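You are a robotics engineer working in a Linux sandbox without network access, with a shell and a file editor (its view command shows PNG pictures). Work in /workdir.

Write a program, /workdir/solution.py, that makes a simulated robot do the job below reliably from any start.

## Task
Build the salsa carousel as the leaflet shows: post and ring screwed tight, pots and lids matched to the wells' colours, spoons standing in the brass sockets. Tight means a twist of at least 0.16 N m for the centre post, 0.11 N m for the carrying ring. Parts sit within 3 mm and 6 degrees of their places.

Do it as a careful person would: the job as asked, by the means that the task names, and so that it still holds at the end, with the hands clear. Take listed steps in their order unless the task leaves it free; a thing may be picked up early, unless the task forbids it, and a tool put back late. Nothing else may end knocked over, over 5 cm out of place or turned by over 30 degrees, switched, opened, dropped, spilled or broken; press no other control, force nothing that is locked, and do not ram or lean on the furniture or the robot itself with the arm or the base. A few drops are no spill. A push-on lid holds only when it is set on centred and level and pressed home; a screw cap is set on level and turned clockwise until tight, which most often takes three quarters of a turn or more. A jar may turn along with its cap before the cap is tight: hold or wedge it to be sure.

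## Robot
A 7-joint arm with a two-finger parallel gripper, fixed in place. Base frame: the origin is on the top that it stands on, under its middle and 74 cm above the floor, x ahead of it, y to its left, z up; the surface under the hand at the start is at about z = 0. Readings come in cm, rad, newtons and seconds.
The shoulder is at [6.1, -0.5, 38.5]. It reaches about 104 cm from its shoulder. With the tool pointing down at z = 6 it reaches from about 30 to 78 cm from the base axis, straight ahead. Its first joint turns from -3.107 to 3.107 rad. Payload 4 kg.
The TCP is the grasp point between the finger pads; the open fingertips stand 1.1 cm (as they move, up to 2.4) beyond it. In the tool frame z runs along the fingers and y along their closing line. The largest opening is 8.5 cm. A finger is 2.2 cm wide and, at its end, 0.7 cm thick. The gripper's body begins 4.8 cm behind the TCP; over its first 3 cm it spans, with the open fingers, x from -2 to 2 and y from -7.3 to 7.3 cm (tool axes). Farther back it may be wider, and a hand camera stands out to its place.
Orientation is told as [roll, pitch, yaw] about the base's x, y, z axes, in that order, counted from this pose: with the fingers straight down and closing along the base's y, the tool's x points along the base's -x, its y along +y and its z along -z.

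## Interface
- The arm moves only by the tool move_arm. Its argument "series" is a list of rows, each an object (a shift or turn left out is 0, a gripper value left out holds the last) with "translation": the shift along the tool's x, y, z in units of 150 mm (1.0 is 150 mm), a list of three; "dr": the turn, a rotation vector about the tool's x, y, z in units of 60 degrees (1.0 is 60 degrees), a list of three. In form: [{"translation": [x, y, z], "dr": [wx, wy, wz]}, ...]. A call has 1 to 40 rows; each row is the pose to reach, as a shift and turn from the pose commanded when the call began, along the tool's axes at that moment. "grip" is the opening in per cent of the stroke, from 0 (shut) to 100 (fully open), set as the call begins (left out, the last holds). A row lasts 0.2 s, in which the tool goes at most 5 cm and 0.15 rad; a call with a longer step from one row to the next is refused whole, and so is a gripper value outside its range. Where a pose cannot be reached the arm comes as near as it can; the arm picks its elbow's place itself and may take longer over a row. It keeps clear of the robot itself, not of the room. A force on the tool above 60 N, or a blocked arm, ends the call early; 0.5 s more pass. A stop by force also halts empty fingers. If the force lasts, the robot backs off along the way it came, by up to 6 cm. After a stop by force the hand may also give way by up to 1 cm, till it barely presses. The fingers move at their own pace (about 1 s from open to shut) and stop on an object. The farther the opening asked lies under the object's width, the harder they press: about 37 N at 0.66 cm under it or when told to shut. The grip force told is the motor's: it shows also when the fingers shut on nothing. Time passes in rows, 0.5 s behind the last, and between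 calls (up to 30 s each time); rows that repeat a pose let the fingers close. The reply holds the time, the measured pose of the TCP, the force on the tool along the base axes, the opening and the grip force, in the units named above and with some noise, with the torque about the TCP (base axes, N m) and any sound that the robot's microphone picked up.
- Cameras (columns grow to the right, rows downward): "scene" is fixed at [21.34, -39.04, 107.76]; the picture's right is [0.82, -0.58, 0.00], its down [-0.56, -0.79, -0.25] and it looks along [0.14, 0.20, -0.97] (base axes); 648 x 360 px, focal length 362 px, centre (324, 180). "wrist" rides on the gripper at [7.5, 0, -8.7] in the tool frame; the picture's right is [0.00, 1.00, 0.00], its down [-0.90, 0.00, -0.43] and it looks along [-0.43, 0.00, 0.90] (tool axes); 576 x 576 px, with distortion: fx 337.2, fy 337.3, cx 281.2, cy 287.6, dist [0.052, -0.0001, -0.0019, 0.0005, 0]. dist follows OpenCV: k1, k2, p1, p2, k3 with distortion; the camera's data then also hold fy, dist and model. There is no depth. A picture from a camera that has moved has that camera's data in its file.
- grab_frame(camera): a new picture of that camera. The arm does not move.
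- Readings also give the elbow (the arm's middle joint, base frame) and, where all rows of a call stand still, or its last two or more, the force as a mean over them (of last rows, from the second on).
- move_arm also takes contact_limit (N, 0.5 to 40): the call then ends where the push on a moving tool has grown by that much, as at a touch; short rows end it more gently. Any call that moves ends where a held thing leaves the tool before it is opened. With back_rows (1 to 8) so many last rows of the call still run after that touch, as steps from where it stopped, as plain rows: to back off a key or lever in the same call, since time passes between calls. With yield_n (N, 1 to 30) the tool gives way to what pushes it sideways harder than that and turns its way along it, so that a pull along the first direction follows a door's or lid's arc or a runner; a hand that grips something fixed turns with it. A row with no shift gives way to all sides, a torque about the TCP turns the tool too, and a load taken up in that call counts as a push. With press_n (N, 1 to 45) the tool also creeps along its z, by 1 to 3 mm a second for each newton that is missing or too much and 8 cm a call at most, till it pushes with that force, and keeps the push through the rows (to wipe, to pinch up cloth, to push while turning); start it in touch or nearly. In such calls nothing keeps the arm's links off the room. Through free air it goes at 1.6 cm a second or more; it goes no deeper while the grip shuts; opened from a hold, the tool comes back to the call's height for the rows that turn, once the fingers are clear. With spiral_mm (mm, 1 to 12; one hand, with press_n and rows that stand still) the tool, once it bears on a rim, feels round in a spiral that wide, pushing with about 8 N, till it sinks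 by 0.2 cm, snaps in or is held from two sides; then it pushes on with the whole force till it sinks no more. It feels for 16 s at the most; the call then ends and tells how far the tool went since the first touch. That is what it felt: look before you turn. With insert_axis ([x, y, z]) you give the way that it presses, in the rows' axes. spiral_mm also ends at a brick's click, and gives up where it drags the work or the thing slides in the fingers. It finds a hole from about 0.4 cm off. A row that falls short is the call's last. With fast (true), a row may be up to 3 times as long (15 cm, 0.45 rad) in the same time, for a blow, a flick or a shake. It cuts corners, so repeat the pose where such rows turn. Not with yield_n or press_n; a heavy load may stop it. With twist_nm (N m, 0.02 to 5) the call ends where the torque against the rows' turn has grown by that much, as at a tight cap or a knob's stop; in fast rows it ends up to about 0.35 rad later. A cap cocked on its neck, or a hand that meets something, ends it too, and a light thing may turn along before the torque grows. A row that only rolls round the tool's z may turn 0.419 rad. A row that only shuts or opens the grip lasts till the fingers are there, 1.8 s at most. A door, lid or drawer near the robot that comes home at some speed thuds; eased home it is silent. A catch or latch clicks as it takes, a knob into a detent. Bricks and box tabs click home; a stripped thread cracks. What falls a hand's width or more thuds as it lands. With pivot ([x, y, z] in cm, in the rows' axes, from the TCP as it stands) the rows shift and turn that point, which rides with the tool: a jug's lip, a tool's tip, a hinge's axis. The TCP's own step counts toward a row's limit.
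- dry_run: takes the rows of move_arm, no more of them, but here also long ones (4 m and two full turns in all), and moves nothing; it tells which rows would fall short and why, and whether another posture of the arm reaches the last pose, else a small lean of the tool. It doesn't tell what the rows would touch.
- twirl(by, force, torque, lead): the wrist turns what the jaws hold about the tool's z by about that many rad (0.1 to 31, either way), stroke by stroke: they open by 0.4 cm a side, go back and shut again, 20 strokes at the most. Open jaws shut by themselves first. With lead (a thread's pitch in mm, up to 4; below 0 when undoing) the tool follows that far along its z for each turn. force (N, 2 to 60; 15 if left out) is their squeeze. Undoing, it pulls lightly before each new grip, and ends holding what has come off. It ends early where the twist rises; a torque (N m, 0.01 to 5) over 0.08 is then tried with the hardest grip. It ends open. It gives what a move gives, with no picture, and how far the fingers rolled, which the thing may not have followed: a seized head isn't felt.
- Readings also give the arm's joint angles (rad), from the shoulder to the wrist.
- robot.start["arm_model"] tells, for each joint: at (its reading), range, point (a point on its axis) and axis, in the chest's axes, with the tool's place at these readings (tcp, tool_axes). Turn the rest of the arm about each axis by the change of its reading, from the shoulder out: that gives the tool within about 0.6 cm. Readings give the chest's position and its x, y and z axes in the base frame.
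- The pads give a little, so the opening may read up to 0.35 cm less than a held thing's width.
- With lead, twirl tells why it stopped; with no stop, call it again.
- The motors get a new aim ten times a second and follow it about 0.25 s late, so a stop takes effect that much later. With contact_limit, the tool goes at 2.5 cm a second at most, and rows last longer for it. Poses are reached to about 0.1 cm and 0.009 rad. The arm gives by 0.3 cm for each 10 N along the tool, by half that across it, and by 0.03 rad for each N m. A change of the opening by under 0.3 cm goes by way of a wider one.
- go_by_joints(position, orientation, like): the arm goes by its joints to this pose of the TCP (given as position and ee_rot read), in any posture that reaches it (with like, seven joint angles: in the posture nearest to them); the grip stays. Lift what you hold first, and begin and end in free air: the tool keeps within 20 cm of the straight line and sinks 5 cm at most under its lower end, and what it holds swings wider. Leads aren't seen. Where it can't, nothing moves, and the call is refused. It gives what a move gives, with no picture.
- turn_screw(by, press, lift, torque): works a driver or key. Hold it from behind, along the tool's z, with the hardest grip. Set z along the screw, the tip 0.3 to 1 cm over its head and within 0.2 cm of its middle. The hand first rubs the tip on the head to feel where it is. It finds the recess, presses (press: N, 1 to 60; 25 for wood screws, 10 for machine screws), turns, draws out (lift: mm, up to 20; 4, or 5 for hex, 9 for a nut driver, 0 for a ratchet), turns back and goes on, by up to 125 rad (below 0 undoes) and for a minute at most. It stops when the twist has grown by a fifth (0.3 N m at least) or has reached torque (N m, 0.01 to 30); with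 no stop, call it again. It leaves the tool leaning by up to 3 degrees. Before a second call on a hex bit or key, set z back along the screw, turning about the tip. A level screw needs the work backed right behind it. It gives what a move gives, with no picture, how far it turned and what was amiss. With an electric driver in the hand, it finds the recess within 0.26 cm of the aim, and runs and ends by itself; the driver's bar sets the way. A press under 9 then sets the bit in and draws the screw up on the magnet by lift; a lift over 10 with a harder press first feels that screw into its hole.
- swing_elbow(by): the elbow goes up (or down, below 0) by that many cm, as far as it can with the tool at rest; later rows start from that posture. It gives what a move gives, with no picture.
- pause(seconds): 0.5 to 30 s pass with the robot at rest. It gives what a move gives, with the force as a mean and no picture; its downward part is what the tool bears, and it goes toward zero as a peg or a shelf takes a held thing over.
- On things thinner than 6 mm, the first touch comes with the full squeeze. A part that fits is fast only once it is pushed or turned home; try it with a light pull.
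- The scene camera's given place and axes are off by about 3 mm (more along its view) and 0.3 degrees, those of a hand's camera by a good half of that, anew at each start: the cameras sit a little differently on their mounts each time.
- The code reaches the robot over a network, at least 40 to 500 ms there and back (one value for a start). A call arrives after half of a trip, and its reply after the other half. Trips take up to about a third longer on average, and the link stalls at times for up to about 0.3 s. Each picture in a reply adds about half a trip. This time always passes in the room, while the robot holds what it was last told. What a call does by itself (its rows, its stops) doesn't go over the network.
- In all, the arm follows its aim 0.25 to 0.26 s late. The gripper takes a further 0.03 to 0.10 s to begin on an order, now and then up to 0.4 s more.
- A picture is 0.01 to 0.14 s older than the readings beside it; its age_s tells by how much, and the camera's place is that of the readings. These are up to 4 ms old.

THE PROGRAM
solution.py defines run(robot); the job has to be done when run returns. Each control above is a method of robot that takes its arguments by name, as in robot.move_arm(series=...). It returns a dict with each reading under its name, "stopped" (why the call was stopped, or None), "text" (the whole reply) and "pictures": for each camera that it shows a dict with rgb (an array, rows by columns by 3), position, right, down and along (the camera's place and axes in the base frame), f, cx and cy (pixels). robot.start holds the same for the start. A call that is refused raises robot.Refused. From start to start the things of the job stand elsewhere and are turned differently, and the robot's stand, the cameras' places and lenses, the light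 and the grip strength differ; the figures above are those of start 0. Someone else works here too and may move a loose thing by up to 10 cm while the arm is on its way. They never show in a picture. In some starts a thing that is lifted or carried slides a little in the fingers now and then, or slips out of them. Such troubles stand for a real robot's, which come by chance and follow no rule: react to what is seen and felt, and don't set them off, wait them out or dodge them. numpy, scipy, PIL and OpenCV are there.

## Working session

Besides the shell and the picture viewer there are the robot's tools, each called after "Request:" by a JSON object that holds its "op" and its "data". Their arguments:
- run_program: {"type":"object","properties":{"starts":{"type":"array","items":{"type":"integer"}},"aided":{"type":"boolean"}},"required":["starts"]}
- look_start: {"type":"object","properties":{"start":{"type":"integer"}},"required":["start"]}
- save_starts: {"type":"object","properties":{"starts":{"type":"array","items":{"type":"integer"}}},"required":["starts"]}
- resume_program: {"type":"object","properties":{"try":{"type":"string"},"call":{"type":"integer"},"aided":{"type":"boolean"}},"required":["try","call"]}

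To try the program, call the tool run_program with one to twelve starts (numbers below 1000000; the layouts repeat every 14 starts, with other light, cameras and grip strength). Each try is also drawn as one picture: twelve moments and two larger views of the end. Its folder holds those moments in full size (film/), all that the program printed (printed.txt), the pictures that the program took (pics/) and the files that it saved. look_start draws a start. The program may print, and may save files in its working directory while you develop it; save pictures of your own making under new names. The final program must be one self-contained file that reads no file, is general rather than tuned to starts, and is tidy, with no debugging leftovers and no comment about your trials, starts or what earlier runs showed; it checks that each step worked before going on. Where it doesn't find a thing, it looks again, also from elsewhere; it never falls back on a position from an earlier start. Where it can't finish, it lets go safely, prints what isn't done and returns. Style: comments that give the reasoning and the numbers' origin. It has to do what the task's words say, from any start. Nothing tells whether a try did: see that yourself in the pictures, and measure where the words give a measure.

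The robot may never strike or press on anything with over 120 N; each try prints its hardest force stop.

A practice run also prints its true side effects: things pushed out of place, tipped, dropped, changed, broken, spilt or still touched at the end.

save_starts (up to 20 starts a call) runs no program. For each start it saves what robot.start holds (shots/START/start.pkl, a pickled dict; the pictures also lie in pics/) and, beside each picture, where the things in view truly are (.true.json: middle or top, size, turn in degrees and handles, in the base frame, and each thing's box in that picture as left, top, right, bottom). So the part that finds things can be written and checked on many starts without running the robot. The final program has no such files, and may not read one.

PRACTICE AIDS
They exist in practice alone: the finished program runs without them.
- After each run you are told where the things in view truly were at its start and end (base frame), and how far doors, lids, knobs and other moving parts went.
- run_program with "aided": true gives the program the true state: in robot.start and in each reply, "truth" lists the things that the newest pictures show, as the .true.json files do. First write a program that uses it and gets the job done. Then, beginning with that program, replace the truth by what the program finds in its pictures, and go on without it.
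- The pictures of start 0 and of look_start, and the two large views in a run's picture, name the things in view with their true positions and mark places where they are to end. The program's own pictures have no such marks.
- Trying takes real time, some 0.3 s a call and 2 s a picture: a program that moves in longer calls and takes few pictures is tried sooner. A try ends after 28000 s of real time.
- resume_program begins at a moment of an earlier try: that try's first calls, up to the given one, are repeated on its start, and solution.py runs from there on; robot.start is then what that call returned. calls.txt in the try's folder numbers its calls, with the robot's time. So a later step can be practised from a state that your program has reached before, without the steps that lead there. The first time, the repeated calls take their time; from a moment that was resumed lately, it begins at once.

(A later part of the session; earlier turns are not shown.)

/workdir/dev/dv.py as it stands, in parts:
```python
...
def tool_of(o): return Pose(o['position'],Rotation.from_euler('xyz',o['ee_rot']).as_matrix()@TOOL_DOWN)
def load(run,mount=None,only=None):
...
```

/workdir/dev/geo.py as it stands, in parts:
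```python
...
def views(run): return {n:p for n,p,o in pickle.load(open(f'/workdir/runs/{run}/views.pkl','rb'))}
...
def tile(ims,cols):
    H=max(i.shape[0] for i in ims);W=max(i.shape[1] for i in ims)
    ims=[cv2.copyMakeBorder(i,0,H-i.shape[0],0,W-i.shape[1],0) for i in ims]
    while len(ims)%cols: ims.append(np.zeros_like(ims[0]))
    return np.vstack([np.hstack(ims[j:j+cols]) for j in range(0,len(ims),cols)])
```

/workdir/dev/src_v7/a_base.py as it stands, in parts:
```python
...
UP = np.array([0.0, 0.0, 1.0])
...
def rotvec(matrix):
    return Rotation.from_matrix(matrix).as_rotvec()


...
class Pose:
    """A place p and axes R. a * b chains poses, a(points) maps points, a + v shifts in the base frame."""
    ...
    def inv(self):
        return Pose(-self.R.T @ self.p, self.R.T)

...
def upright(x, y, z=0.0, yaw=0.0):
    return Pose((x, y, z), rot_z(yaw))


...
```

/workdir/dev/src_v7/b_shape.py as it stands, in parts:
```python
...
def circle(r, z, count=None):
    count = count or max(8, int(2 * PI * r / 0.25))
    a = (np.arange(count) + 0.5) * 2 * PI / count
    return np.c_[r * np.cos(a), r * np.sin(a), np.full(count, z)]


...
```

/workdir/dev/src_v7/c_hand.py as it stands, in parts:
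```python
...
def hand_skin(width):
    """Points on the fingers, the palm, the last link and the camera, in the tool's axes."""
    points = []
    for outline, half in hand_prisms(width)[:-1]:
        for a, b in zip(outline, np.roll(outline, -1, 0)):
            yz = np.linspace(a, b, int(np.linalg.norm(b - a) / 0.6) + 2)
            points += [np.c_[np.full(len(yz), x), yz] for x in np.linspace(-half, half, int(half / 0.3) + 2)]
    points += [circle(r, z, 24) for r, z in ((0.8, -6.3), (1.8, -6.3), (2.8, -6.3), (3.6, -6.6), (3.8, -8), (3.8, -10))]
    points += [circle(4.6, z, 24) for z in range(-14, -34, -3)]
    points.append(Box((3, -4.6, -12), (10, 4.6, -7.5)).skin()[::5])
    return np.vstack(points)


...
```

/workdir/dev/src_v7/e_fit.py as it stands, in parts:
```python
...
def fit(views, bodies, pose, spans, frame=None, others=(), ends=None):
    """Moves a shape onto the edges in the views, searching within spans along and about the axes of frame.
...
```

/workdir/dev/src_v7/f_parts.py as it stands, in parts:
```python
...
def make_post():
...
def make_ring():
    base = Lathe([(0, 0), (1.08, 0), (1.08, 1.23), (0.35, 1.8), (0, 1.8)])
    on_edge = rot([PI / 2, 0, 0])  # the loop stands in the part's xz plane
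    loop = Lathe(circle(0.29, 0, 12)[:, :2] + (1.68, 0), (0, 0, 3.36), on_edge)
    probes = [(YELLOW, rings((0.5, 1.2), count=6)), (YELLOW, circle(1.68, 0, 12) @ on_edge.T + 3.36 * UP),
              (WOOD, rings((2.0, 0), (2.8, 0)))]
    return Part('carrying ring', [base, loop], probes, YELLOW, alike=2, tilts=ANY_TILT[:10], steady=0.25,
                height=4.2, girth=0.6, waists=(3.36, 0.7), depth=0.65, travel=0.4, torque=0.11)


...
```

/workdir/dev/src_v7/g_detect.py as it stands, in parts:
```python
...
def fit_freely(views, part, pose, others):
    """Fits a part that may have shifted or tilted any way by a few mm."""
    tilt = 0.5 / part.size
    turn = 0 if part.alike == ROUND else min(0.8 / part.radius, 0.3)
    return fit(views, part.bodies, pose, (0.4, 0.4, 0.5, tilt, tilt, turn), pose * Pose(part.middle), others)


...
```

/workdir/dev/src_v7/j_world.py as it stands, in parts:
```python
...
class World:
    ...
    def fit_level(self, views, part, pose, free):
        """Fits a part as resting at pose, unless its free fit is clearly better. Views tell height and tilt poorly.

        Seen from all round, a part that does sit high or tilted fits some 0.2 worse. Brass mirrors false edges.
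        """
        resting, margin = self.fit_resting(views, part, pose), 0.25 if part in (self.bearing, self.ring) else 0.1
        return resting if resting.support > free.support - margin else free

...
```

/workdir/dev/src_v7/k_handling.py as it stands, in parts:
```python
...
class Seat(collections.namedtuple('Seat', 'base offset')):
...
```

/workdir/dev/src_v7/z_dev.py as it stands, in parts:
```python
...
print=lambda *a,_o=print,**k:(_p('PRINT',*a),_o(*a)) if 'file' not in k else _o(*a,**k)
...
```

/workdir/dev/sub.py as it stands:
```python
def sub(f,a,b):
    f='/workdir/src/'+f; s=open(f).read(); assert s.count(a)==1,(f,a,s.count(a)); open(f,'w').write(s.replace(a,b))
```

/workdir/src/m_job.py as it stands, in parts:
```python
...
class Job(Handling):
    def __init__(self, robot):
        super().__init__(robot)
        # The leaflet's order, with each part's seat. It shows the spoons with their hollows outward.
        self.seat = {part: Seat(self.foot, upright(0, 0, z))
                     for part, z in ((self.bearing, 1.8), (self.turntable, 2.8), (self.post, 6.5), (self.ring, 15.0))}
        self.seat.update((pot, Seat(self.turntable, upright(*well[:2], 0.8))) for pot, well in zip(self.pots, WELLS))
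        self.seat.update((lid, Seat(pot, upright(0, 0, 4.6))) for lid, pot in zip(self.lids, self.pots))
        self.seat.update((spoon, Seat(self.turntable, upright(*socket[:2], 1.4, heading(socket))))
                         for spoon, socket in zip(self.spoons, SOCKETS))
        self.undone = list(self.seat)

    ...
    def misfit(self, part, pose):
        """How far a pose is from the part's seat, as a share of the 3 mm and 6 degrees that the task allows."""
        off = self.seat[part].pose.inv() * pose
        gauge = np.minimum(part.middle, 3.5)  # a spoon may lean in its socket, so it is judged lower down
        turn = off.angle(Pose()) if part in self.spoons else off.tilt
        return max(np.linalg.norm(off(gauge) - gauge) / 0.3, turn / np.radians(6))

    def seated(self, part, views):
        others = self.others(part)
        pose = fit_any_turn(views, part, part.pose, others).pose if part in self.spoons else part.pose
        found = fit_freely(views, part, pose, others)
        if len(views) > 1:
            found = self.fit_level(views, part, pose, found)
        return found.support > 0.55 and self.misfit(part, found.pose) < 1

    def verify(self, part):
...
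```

```bash
cd /workdir; cat > dev/t35.py <<'E'
import re,glob,numpy as np,json
rows=[]
for f in sorted(glob.glob('runs/0[123][0-9]_*/log.txt')):
    sec='';prev=None
    for i,l in enumerate(open(f)):
        if l[0]!=' ' and not l.startswith('PRINT'): sec=l.strip()
        m=re.match(r"  c \d+ \S+ (\d+) (\{.*?\})? ?(\[\S+\]) (\[\S+\]) F (\S+) T (\S+) w \S+ j (\S+)",l)
        if not m: continue
        p,r,F,j=(json.loads(m[k]) for k in (3,4,5,7))
        if sec.startswith('SET_IN') and sec.endswith(('pot','lid')) and m[1]=='2' and m[2] and 'contact_limit' in m[2]:
            rows.append((f[5:-8],i,sec[7:],p,r,F,prev,j,'STOP' in l))
        prev=j
print(len(rows))
for r in sorted(rows,key=lambda r:r[3][0]):
    if r[8] or r[3][0]<25 and r[2].endswith('pot') and r[4][2]>-0.1: print(*r)
E
python dev/t35.py | cut -c1-200
```

```text
494
032_start89 466 red pot [16.12, 22.17, 11.61] [-0.0, -0.01, 0.0] [-0.8, 0.4, 0.6] [-0.2, 1.2, 0.2, 0.8] [-0.6, 1.4, 0.4, 0.5] True
032_start89 461 red pot [16.23, 22.15, 9.92] [0.0, -0.0, -0.0] [1.0, -2.6, 0.6] [-0.2, 1.1, 0.1, 0.8] [0.1, 1.2, -0.1, 0.8] True
035_start2001 445 red pot [16.85, 25.34, 9.35] [0.0, -0.2, -0.01] [-0.4, -0.1, -0.9] [-0.2, 1.4, 0.3, 0.4] [-0.2, 1.8, 0.3, -0.0] False
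032_start87 464 green pot [22.91, 24.35, 9.26] [-0.0, -0.2, -0.01] [0.4, -0.3, -0.8] [0.3, 1.3, 0.0, 0.7] [0.6, 1.3, -0.2, 0.7] False
021_start64 539 red pot [23.29, 25.25, 8.31] [0.01, -0.1, -0.2] [-0.4, 0.4, 1.7] [0.1, 1.1, 0.0, 0.8] [0.1, 1.1, 0.1, 0.8] True
033_start99 378 red pot [23.32, 25.02, 9.41] [-0.0, -0.11, 0.26] [-1.5, -0.8, 0.0] [-0.5, 1.3, 0.4, 1.0] [-0.3, 1.6, 0.3, 0.8] False
035_start2003 495 red pot [23.37, 25.07, 9.62] [0.0, -0.11, 0.26] [-1.1, -0.4, 0.3] [-0.1, 0.9, 0.2, 1.5] [0.1, 1.0, -0.0, 1.4] True
033_start85 404 red pot [23.41, 24.96, 9.34] [0.0, -0.2, -0.0] [0.3, -0.2, -1.2] [-0.3, 1.4, 0.3, 0.6] [-0.2, 1.7, 0.3, 0.3] False
035_start2003 435 red pot [23.41, 25.06, 9.68] [-0.0, -0.11, 0.26] [0.0, 0.7, -1.0] [-0.1, 0.9, 0.1, 1.5] [0.1, 0.9, 0.0, 1.4] True
035_start2003 490 red pot [23.42, 25.02, 9.8] [0.0, -0.1, 0.26] [0.0, -0.3, 0.2] [-0.1, 0.9, 0.2, 1.5] [0.1, 0.9, 0.0, 1.4] True
035_start2003 380 red pot [23.48, 25.02, 10.03] [-0.0, -0.1, 0.26] [-0.2, -0.1, -0.2] [-0.5, 1.3, 0.4, 1.1] [-0.4, 1.5, 0.3, 0.9] True
035_start2003 440 red pot [23.52, 25.02, 10.0] [-0.0, -0.11, 0.26] [-0.4, 0.0, -0.9] [-0.1, 0.9, 0.1, 1.5] [0.1, 0.9, 0.0, 1.4] True
021_start57 373 red pot [23.56, 24.87, 9.41] [0.0, -0.2, 0.0] [0.8, -0.4, -0.8] [-0.2, 1.5, 0.3, 0.5] [-0.2, 1.8, 0.3, 0.3] False
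035_start2003 385 red pot [23.57, 25.06, 10.3] [-0.01, -0.1, 0.26] [0.2, 0.7, -0.2] [-0.5, 1.3, 0.4, 1.1] [-0.4, 1.5, 0.3, 0.9] True
020_start54 376 red pot [23.58, 26.18, 9.62] [0.0, -0.11, 0.26] [-1.2, -1.1, 0.8] [-0.5, 1.3, 0.4, 1.1] [-0.4, 1.5, 0.3, 0.9] False
019_start40 485 red lid [23.6, 25.73, 12.42] [0.0, -0.07, -0.24] [0.8, -1.1, 2.1] [-0.4, 1.0, 0.4, 0.9] [-0.4, 1.0, 0.4, 0.9] True
035_start2000 407 red pot [23.81, 24.59, 9.38] [0.0, -0.1, 0.0] [-0.6, -0.2, -1.1] [-0.3, 1.1, 0.3, 1.0] [-0.0, 1.2, 0.1, 0.9] False
018_start18 498 red lid [24.27, 28.27, 12.21] [0.0, -0.09, -0.26] [-0.5, -0.1, 4.0] [-0.4, 0.9, 0.4, 0.9] [-0.4, 0.9, 0.4, 0.9] True
035_start2001 479 green pot [24.4, 17.92, 9.42] [0.0, -0.1, 2.35] [0.4, -0.3, -0.3] [-0.0, -0.6, 0.1, -0.8] [-0.1, -0.6, 0.0, -0.8] False
018_start15 525 yellow lid [32.26, 30.56, 12.29] [0.0, 0.0, -2.05] [0.0, 0.2, 2.5] [-0.3, 0.4, 0.5, -0.1] [-0.3, 0.4, 0.5, -0.2] True
029_start198 553 green lid [33.45, 18.14, 12.37] [0.0, -0.09, 1.83] [-0.1, -0.8, 3.2] [0.1, -0.5, 0.3, -1.3] [0.1, -0.5, 0.3, -1.3] True
021_start56 644 yellow lid [35.63, 0.37, 12.49] [0.0, -0.3, -1.58] [-0.1, 0.0, 1.4] [-0.0, 0.8, 0.4, 0.5] [-0.0, 0.8, 0.4, 0.5] True
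```

```bash
cd /workdir; cat > dev/t36.py <<'E'
import sys; sys.path.insert(0,'/workdir/dev')
from dv import *
import re,json
ring=make_ring(); out=[]
for f in sorted(glob.glob('runs/0[123][0-9]_*/views.pkl')):
    d=os.path.dirname(f)
    if not os.path.exists(d+'/log.txt'): continue
    try: T=[(int(n.split('_')[0]),[t for t in o.get('truth') or [] if t['name']=='carrying ring']) for n,p,o in pickle.load(open(f,'rb'))]
    except Exception: continue
    T=[(n,t[0]) for n,t in T if t and abs(t[0]['centre'][2]-17.7)<0.15]
    if not T: continue
    ys=sorted({t['yaw'] for n,t in T})
    if len(ys)>1: print(d,'ring yaws',[(n,t['yaw']) for k,(n,t) in enumerate(T) if not k or t['yaw']!=T[k-1][1]['yaw']])
    sec=''
    for i,l in enumerate(open(d+'/log.txt')):
        if l[0]!=' ' and not l.startswith('PRINT'): sec=l.strip()
        m=re.match(r"  c (\d+) \S+ (\d+) (\{.*?\})? ?(\[\S+\]) (\[\S+\]) F (\S+) T (\S+)",l)
        if not m or not(sec.startswith('SET_IN') and sec.endswith('pot') and m[3] and 'contact' in m[3]): continue
        p,r,F=(json.loads(m[k]) for k in (4,5,6))
        t=min(T,key=lambda x:abs(x[0]-int(m[1])))[1]
        tool=tool_of(dict(position=p,ee_rot=r))
        q=tool.inv()(upright(*t['centre'][:2],15.05,np.radians(t['yaw']))(ring.skin))
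        out.append((d[5:],int(m[1]),int(m[2]),'STOP' in l,p[2],F,q))
pickle.dump(out,open('/tmp/near.pkl','wb'))
rows=[]
for d,n,k,stop,z,F,q in out:
    rr=np.hypot(q[:,0],q[:,1]); rr[q[:,2]>-6]=9; j=rr.argmin(); rows.append((round(rr[j],2),d,n,k,stop,z,F,q[j].round(1)))
for r in sorted(rows,key=lambda r:r[0])[:45]: print(*r)
E
python dev/t36.py
```

```text
runs/020_start42 ring yaws [(340, 95.0), (412, 115.0), (442, 97.0)]
runs/020_start43 ring yaws [(450, -25.0), (512, -4.0), (536, -23.0)]
runs/020_start46 ring yaws [(319, 155.0), (381, 174.0), (407, 160.0)]
runs/020_start47 ring yaws [(462, 155.0), (524, 175.0), (550, 160.0)]
runs/020_start50 ring yaws [(406, -22.0), (468, -2.0), (498, -23.0)]
runs/035_start2003 ring yaws [(258, -25.0), (638, -30.0)]
4.33 032_start89 360 2 True 9.92 [1.0, -2.6, 0.6] [-4.   1.7 -8.5]
4.38 032_start89 398 2 False 9.51 [-0.6, -1.2, -0.8] [-3.5  2.6 -8.9]
4.48 032_start89 363 2 True 11.61 [-0.8, 0.4, 0.6] [-4.2  1.7 -6.8]
4.49 032_start89 401 5 True 8.31 [0.2, 0.4, 1.0] [ -3.6   2.7 -10.1]
5.04 035_start2003 299 2 True 10.3 [0.2, 0.7, -0.2] [-5.  -0.6 -7.4]
5.16 035_start2003 296 2 True 10.03 [-0.2, -0.1, -0.2] [-5.1 -0.7 -7.5]
5.2 018_start16 326 2 False 9.28 [0.0, 1.1, -1.4] [-4.8  2.  -8.5]
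5.2 021_start64 407 2 False 9.7 [-3.0, 1.3, 0.8] [-5.2  0.2 -8.1]
5.2 035_start2003 336 2 True 10.0 [-0.4, 0.0, -0.9] [-5.2 -0.7 -7.5]
5.24 018_start15 357 2 False 9.44 [-0.4, 0.0, -1.6] [-4.9  1.9 -8.3]
5.24 035_start2003 370 2 True 9.8 [0.0, -0.3, 0.2] [-5.2 -0.7 -7.7]
5.26 018_start16 329 5 True 8.48 [-2.1, -3.7, 1.7] [-4.9  1.9 -9.3]
5.28 035_start2002 356 5 True 8.21 [0.0, 0.5, 0.1] [-4.9 -2.  -9.4]
5.3 021_start64 410 5 True 9.19 [-2.6, 0.8, -2.0] [-5.3  0.3 -8.6]
5.31 035_start2002 353 2 False 9.23 [-0.5, 0.5, -1.1] [-4.9 -2.  -8.3]
5.32 021_start64 412 2 True 8.31 [-0.4, 0.4, 1.7] [-5.3  0.2 -9.4]
5.33 018_start15 359 5 True 8.49 [-0.4, 0.1, -0.6] [-5.   1.9 -9.2]
5.33 035_start2003 333 2 True 9.68 [0.0, 0.7, -1.0] [-5.3 -0.7 -7.8]
5.36 032_start86 306 2 False 10.19 [-0.7, 0.3, -1.6] [-5.3  0.3 -7.3]
5.36 033_start99 297 2 False 9.41 [-1.5, -0.8, 0.0] [-5.3 -0.7 -8.1]
5.36 035_start2003 430 2 False 9.42 [0.0, 0.5, -1.3] [-5.4  0.4 -8.3]
5.36 035_start2009 299 2 False 9.37 [0.1, 0.7, -0.3] [-4.4  3.1 -8.2]
5.37 035_start2003 433 5 True 8.23 [0.3, -0.2, 0.0] [-5.4  0.3 -9.5]
5.38 035_start2003 373 2 True 9.62 [-1.1, -0.4, 0.3] [-5.3 -0.7 -7.8]
5.39 018_start14 332 2 False 9.33 [0.7, 0.4, -1.0] [-5.4  0.2 -8.2]
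5.39 033_start224 340 2 False 9.11 [-0.5, 0.6, -0.4] [-5.4  0.4 -8.4]
5.39 033_start224 343 5 True 8.13 [-1.2, -0.7, -0.4] [-5.4  0.4 -9.4]
5.39 033_start99 300 5 True 8.23 [0.5, -0.2, 0.9] [-5.4 -0.5 -9.7]
5.41 021_start64 380 5 True 8.85 [-0.2, -1.0, 0.4] [-5.4 -0.2 -6.1]
5.42 018_start16 348 2 False 9.31 [-1.3, -0.4, -0.4] [-5.3 -1.  -8.4]
5.42 018_start24 356 2 False 9.46 [0.1, 0.4, -0.8] [-5.3 -0.9 -8.3]
5.42 032_start89 422 5 True 8.2 [0.3, 0.2, 0.9] [-4.5 -3.1 -9.6]
5.43 035_start2011 341 2 False 9.15 [-0.5, 0.2, -1.3] [-5.3 -1.2 -6. ]
5.46 018_start20 331 2 False 9.32 [1.0, -0.5, -0.6] [-5.5  0.2 -6.1]
5.46 020_start52 300 2 False 9.27 [0.1, -0.8, -0.7] [-5.2 -1.6 -6.2]
5.46 032_start91 367 2 False 9.28 [-0.6, 0.4, -0.4] [-5.4 -0.7 -8.4]
5.46 033_start149 323 2 False 9.33 [0.7, 0.7, -1.5] [-5.4  0.3 -8.2]
5.47 018_start16 349 5 True 8.14 [0.3, 0.2, 1.4] [-5.4 -0.9 -9.6]
5.47 035_start2009 301 5 True 8.24 [-0.1, 0.0, 0.2] [-4.5  3.1 -9.4]
5.48 035_start2000 320 2 False 9.38 [-0.6, -0.2, -1.1] [-5.   2.3 -8.4]
5.49 033_start9 336 5 True 8.29 [-0.5, -0.2, -0.5] [-5.5  0.2 -9.5]
5.49 035_start2001 366 2 False 9.42 [0.4, -0.3, -0.3] [-4.8 -2.6 -6.1]
5.51 032_start89 419 2 False 9.39 [0.7, 0.3, -0.9] [-4.5 -3.2 -8.4]
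5.53 029_start61 323 2 False 9.21 [-0.2, 0.9, -1.1] [-5.3 -1.4 -6.3]
5.54 033_start9 333 2 False 9.48 [0.3, 0.0, -1.2] [-5.5  0.2 -8.3]
```

```bash
cd /workdir; cat > dev/t37.py <<'E'
import sys; sys.path.insert(0,'/workdir/dev')
from dv import *
ring=make_ring(); post=make_post(); ims=[]
for run in sorted(glob.glob('/workdir/runs/035_*')):
    run=os.path.basename(run)
    V=list(load(run,only=lambda n:'inspect' in n).values())[:4]
    t=[t for t in V[0].truth if t['name']=='carrying ring'][0]
    p=upright(*t['centre'][:2],15.0,np.radians(t['yaw'])); oth=[(post.bodies,upright(*t['centre'][:2],6.5))]
    f=fit_freely(V,ring,p,oth); o=p.inv()*f.pose
    print(run,'%.2f'%f.support,(o(ring.middle)-ring.middle).round(2),rotvec(o.R).round(3),['%.2f'%fit(V,ring.bodies,p+dz*UP,(0.6,0.6,0,0,0,0.3),Pose(p(ring.middle)),oth).support for dz in (-0.1,0,0.05,0.1,0.15,0.2)])
E
python dev/t37.py; python - <<'E'
import cv2,glob,sys
sys.path.insert(0,'/workdir/dev')
from geo import tile
ims=[cv2.imread(f) for f in sorted(glob.glob('/workdir/runs/033_start176/film/*.png'))[3:12:2]+sorted(glob.glob('/workdir/runs/033_start9/film/*.png'))[6:7]]
cv2.imwrite('/tmp/a.png',tile(ims,2))
E
```

```text
035_start2000 0.76 [0.03 0.03 0.11] [-0.003 -0.001  0.005] ['0.55', '0.62', '0.72', '0.76', '0.73', '0.64']
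035_start2001 0.86 [-0.02 -0.03  0.02] [ 0.001 -0.005 -0.005] ['0.71', '0.86', '0.85', '0.75', '0.67', '0.62']
035_start2002 0.75 [ 0.1  -0.01  0.04] [0.005 0.003 0.003] ['0.60', '0.73', '0.74', '0.70', '0.62', '0.52']
035_start2003 0.76 [-0.06 -0.03  0.19] [0.    0.    0.008] ['0.46', '0.55', '0.62', '0.68', '0.72', '0.76']
035_start2004 0.85 [ 0.02 -0.03  0.05] [0.005 0.009 0.003] ['0.69', '0.83', '0.84', '0.82', '0.75', '0.65']
035_start2005 0.73 [-0.01  0.01  0.1 ] [0.004 0.    0.007] ['0.52', '0.66', '0.72', '0.71', '0.67', '0.62']
035_start2006 0.80 [ 0.04 -0.04  0.1 ] [-0.002 -0.002 -0.002] ['0.57', '0.73', '0.78', '0.81', '0.78', '0.68']
035_start2007 0.84 [ 0.   -0.08  0.07] [-0.002  0.002 -0.001] ['0.63', '0.80', '0.84', '0.84', '0.78', '0.69']
035_start2008 0.83 [-0.01 -0.    0.05] [-0.003 -0.003  0.001] ['0.66', '0.83', '0.83', '0.80', '0.75', '0.66']
035_start2009 0.77 [-0.01 -0.03  0.09] [ 0.    -0.002 -0.012] ['0.54', '0.70', '0.76', '0.76', '0.72', '0.66']
035_start2010 0.82 [-0.01 -0.04  0.15] [-0.004 -0.001  0.005] ['0.55', '0.62', '0.72', '0.83', '0.82', '0.81']
035_start2011 0.83 [ 0.02 -0.04  0.14] [-0.003 -0.001  0.002] ['0.58', '0.70', '0.77', '0.84', '0.84', '0.80']
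```

View /tmp/a.png

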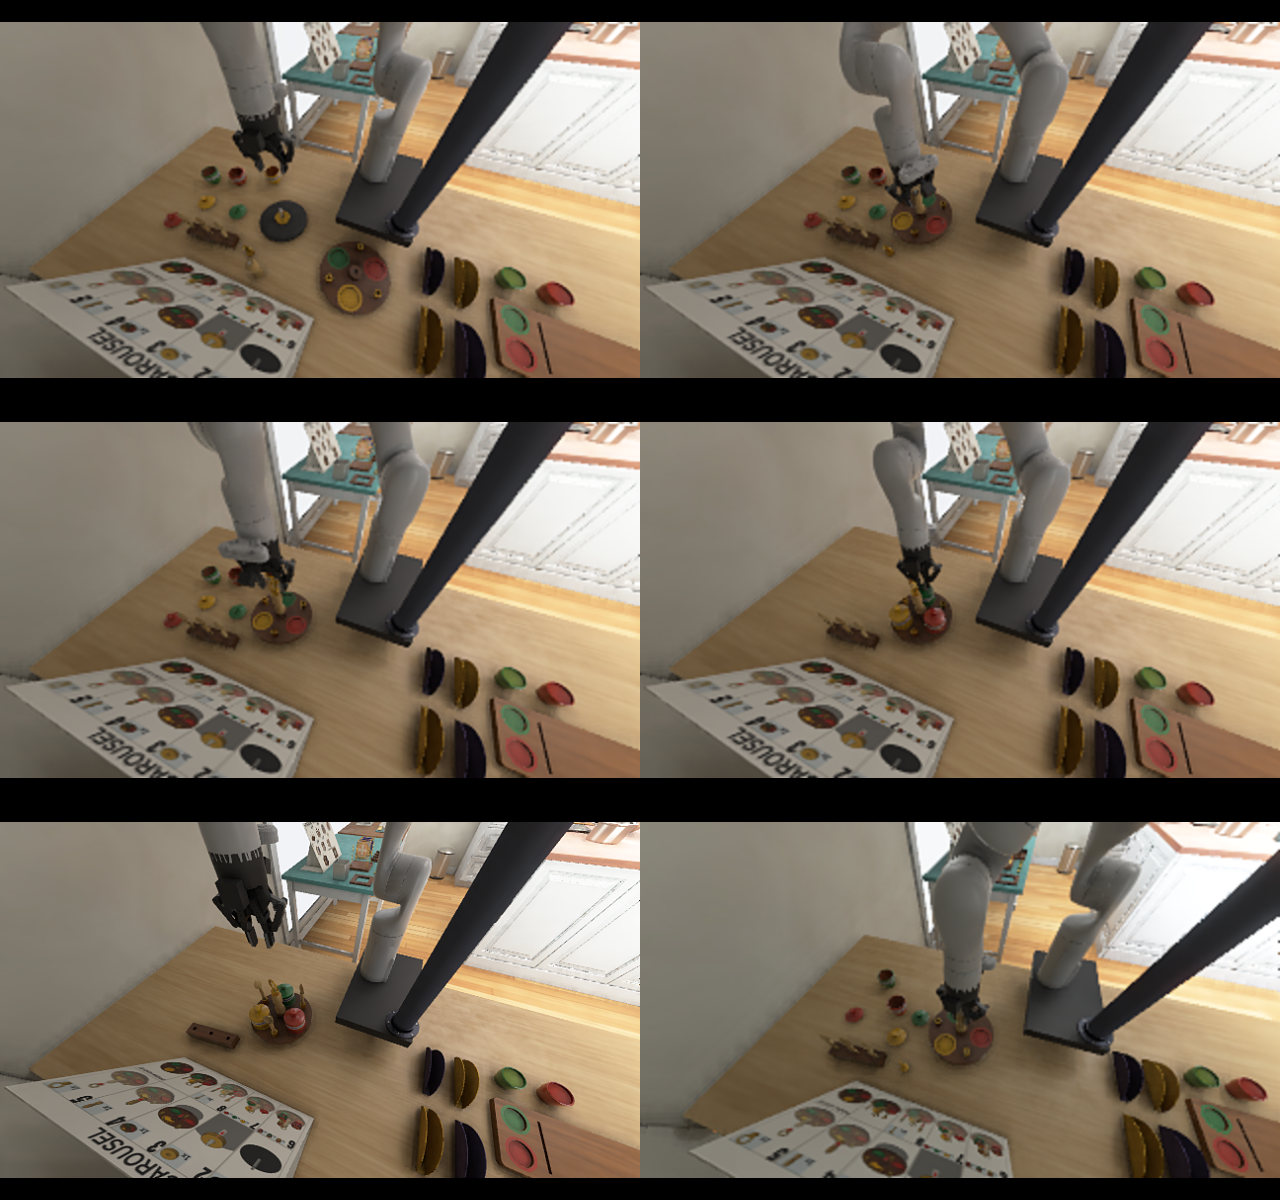

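```bash
cd /workdir; python - <<'E'
import sys; sys.path.insert(0,'/workdir/dev')
from sub import sub
sub('c_hand.py','''    points += [circle(r, z, 24) for r, z in ((0.8, -6.3), (1.8, -6.3), (2.8, -6.3), (3.6, -6.6), (3.8, -8), (3.8, -10))]
    points += [circle(4.6, z, 24) for z in range(-14, -34, -3)]
''','''    points += [circle(r, -6.3 if r < 4 else -7, int(9 * r)) for r in np.linspace(0.8, 5.3, 6)]
    points += [circle(5.3, z, 24) for z in range(-10, -34, -3)]
''')
sub('m_job.py','''        if len(views) > 1:
            found = self.fit_level(views, part, pose, found)
        return found.support > 0.55 and self.misfit(part, found.pose) < 1
''','''        rested = self.fit_level(views, part, pose, found) if len(views) > 1 else found
        return (found.support + rested.support) / 2 > 0.55 and self.misfit(part, rested.pose) < 1
''')
sub('m_job.py','''        self.seat = {part: Seat(self.foot, upright(0, 0, z))
                     for part, z in ((self.bearing, 1.8), (self.turntable, 2.8), (self.post, 6.5), (self.ring, 15.0))}
''','''        stack = (self.bearing, 1.8), (self.turntable, 2.8), (self.post, 6.5), (self.ring, 15.05)
        self.seat = {part: Seat(self.foot, upright(0, 0, z)) for part, z in stack}
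''')
sub('f_parts.py','depth=0.65, travel=0.4,','depth=0.65, travel=0.35,')
E
dev/mk.sh; grep -h -A9 "^INSPECT" runs/035_*/log.txt >/dev/null; cat runs/035_*/log.txt runs/033_*/log.txt | awk '/^INSPECT/{f=1} /^STAND|^LOCATE/{f=0} f&&/seated/' | sed -E 's/ +seated (.*) (True|False) .* ([0-9.]+)\/[0-9]+ (\(.*\) )?misfit ([0-9.]+).*/\1 \3 \5/; s/yellow |red |green |centre |carrying //; s/spoon ./spoon/' | awk '{n[$1]++; if(!($1 in s)||$2<s[$1])s[$1]=$2; if($3>m[$1])m[$1]=$3} END{for(k in n)print k,n[k],s[k],m[k]}'
```

```text
2041 ../solution.py
lid 69 0.67 0.66
ring 23 0.55 0.27
turntable 23 0.83 
spoon 69 0.65 0.42
post 23 0.82 0.20
```

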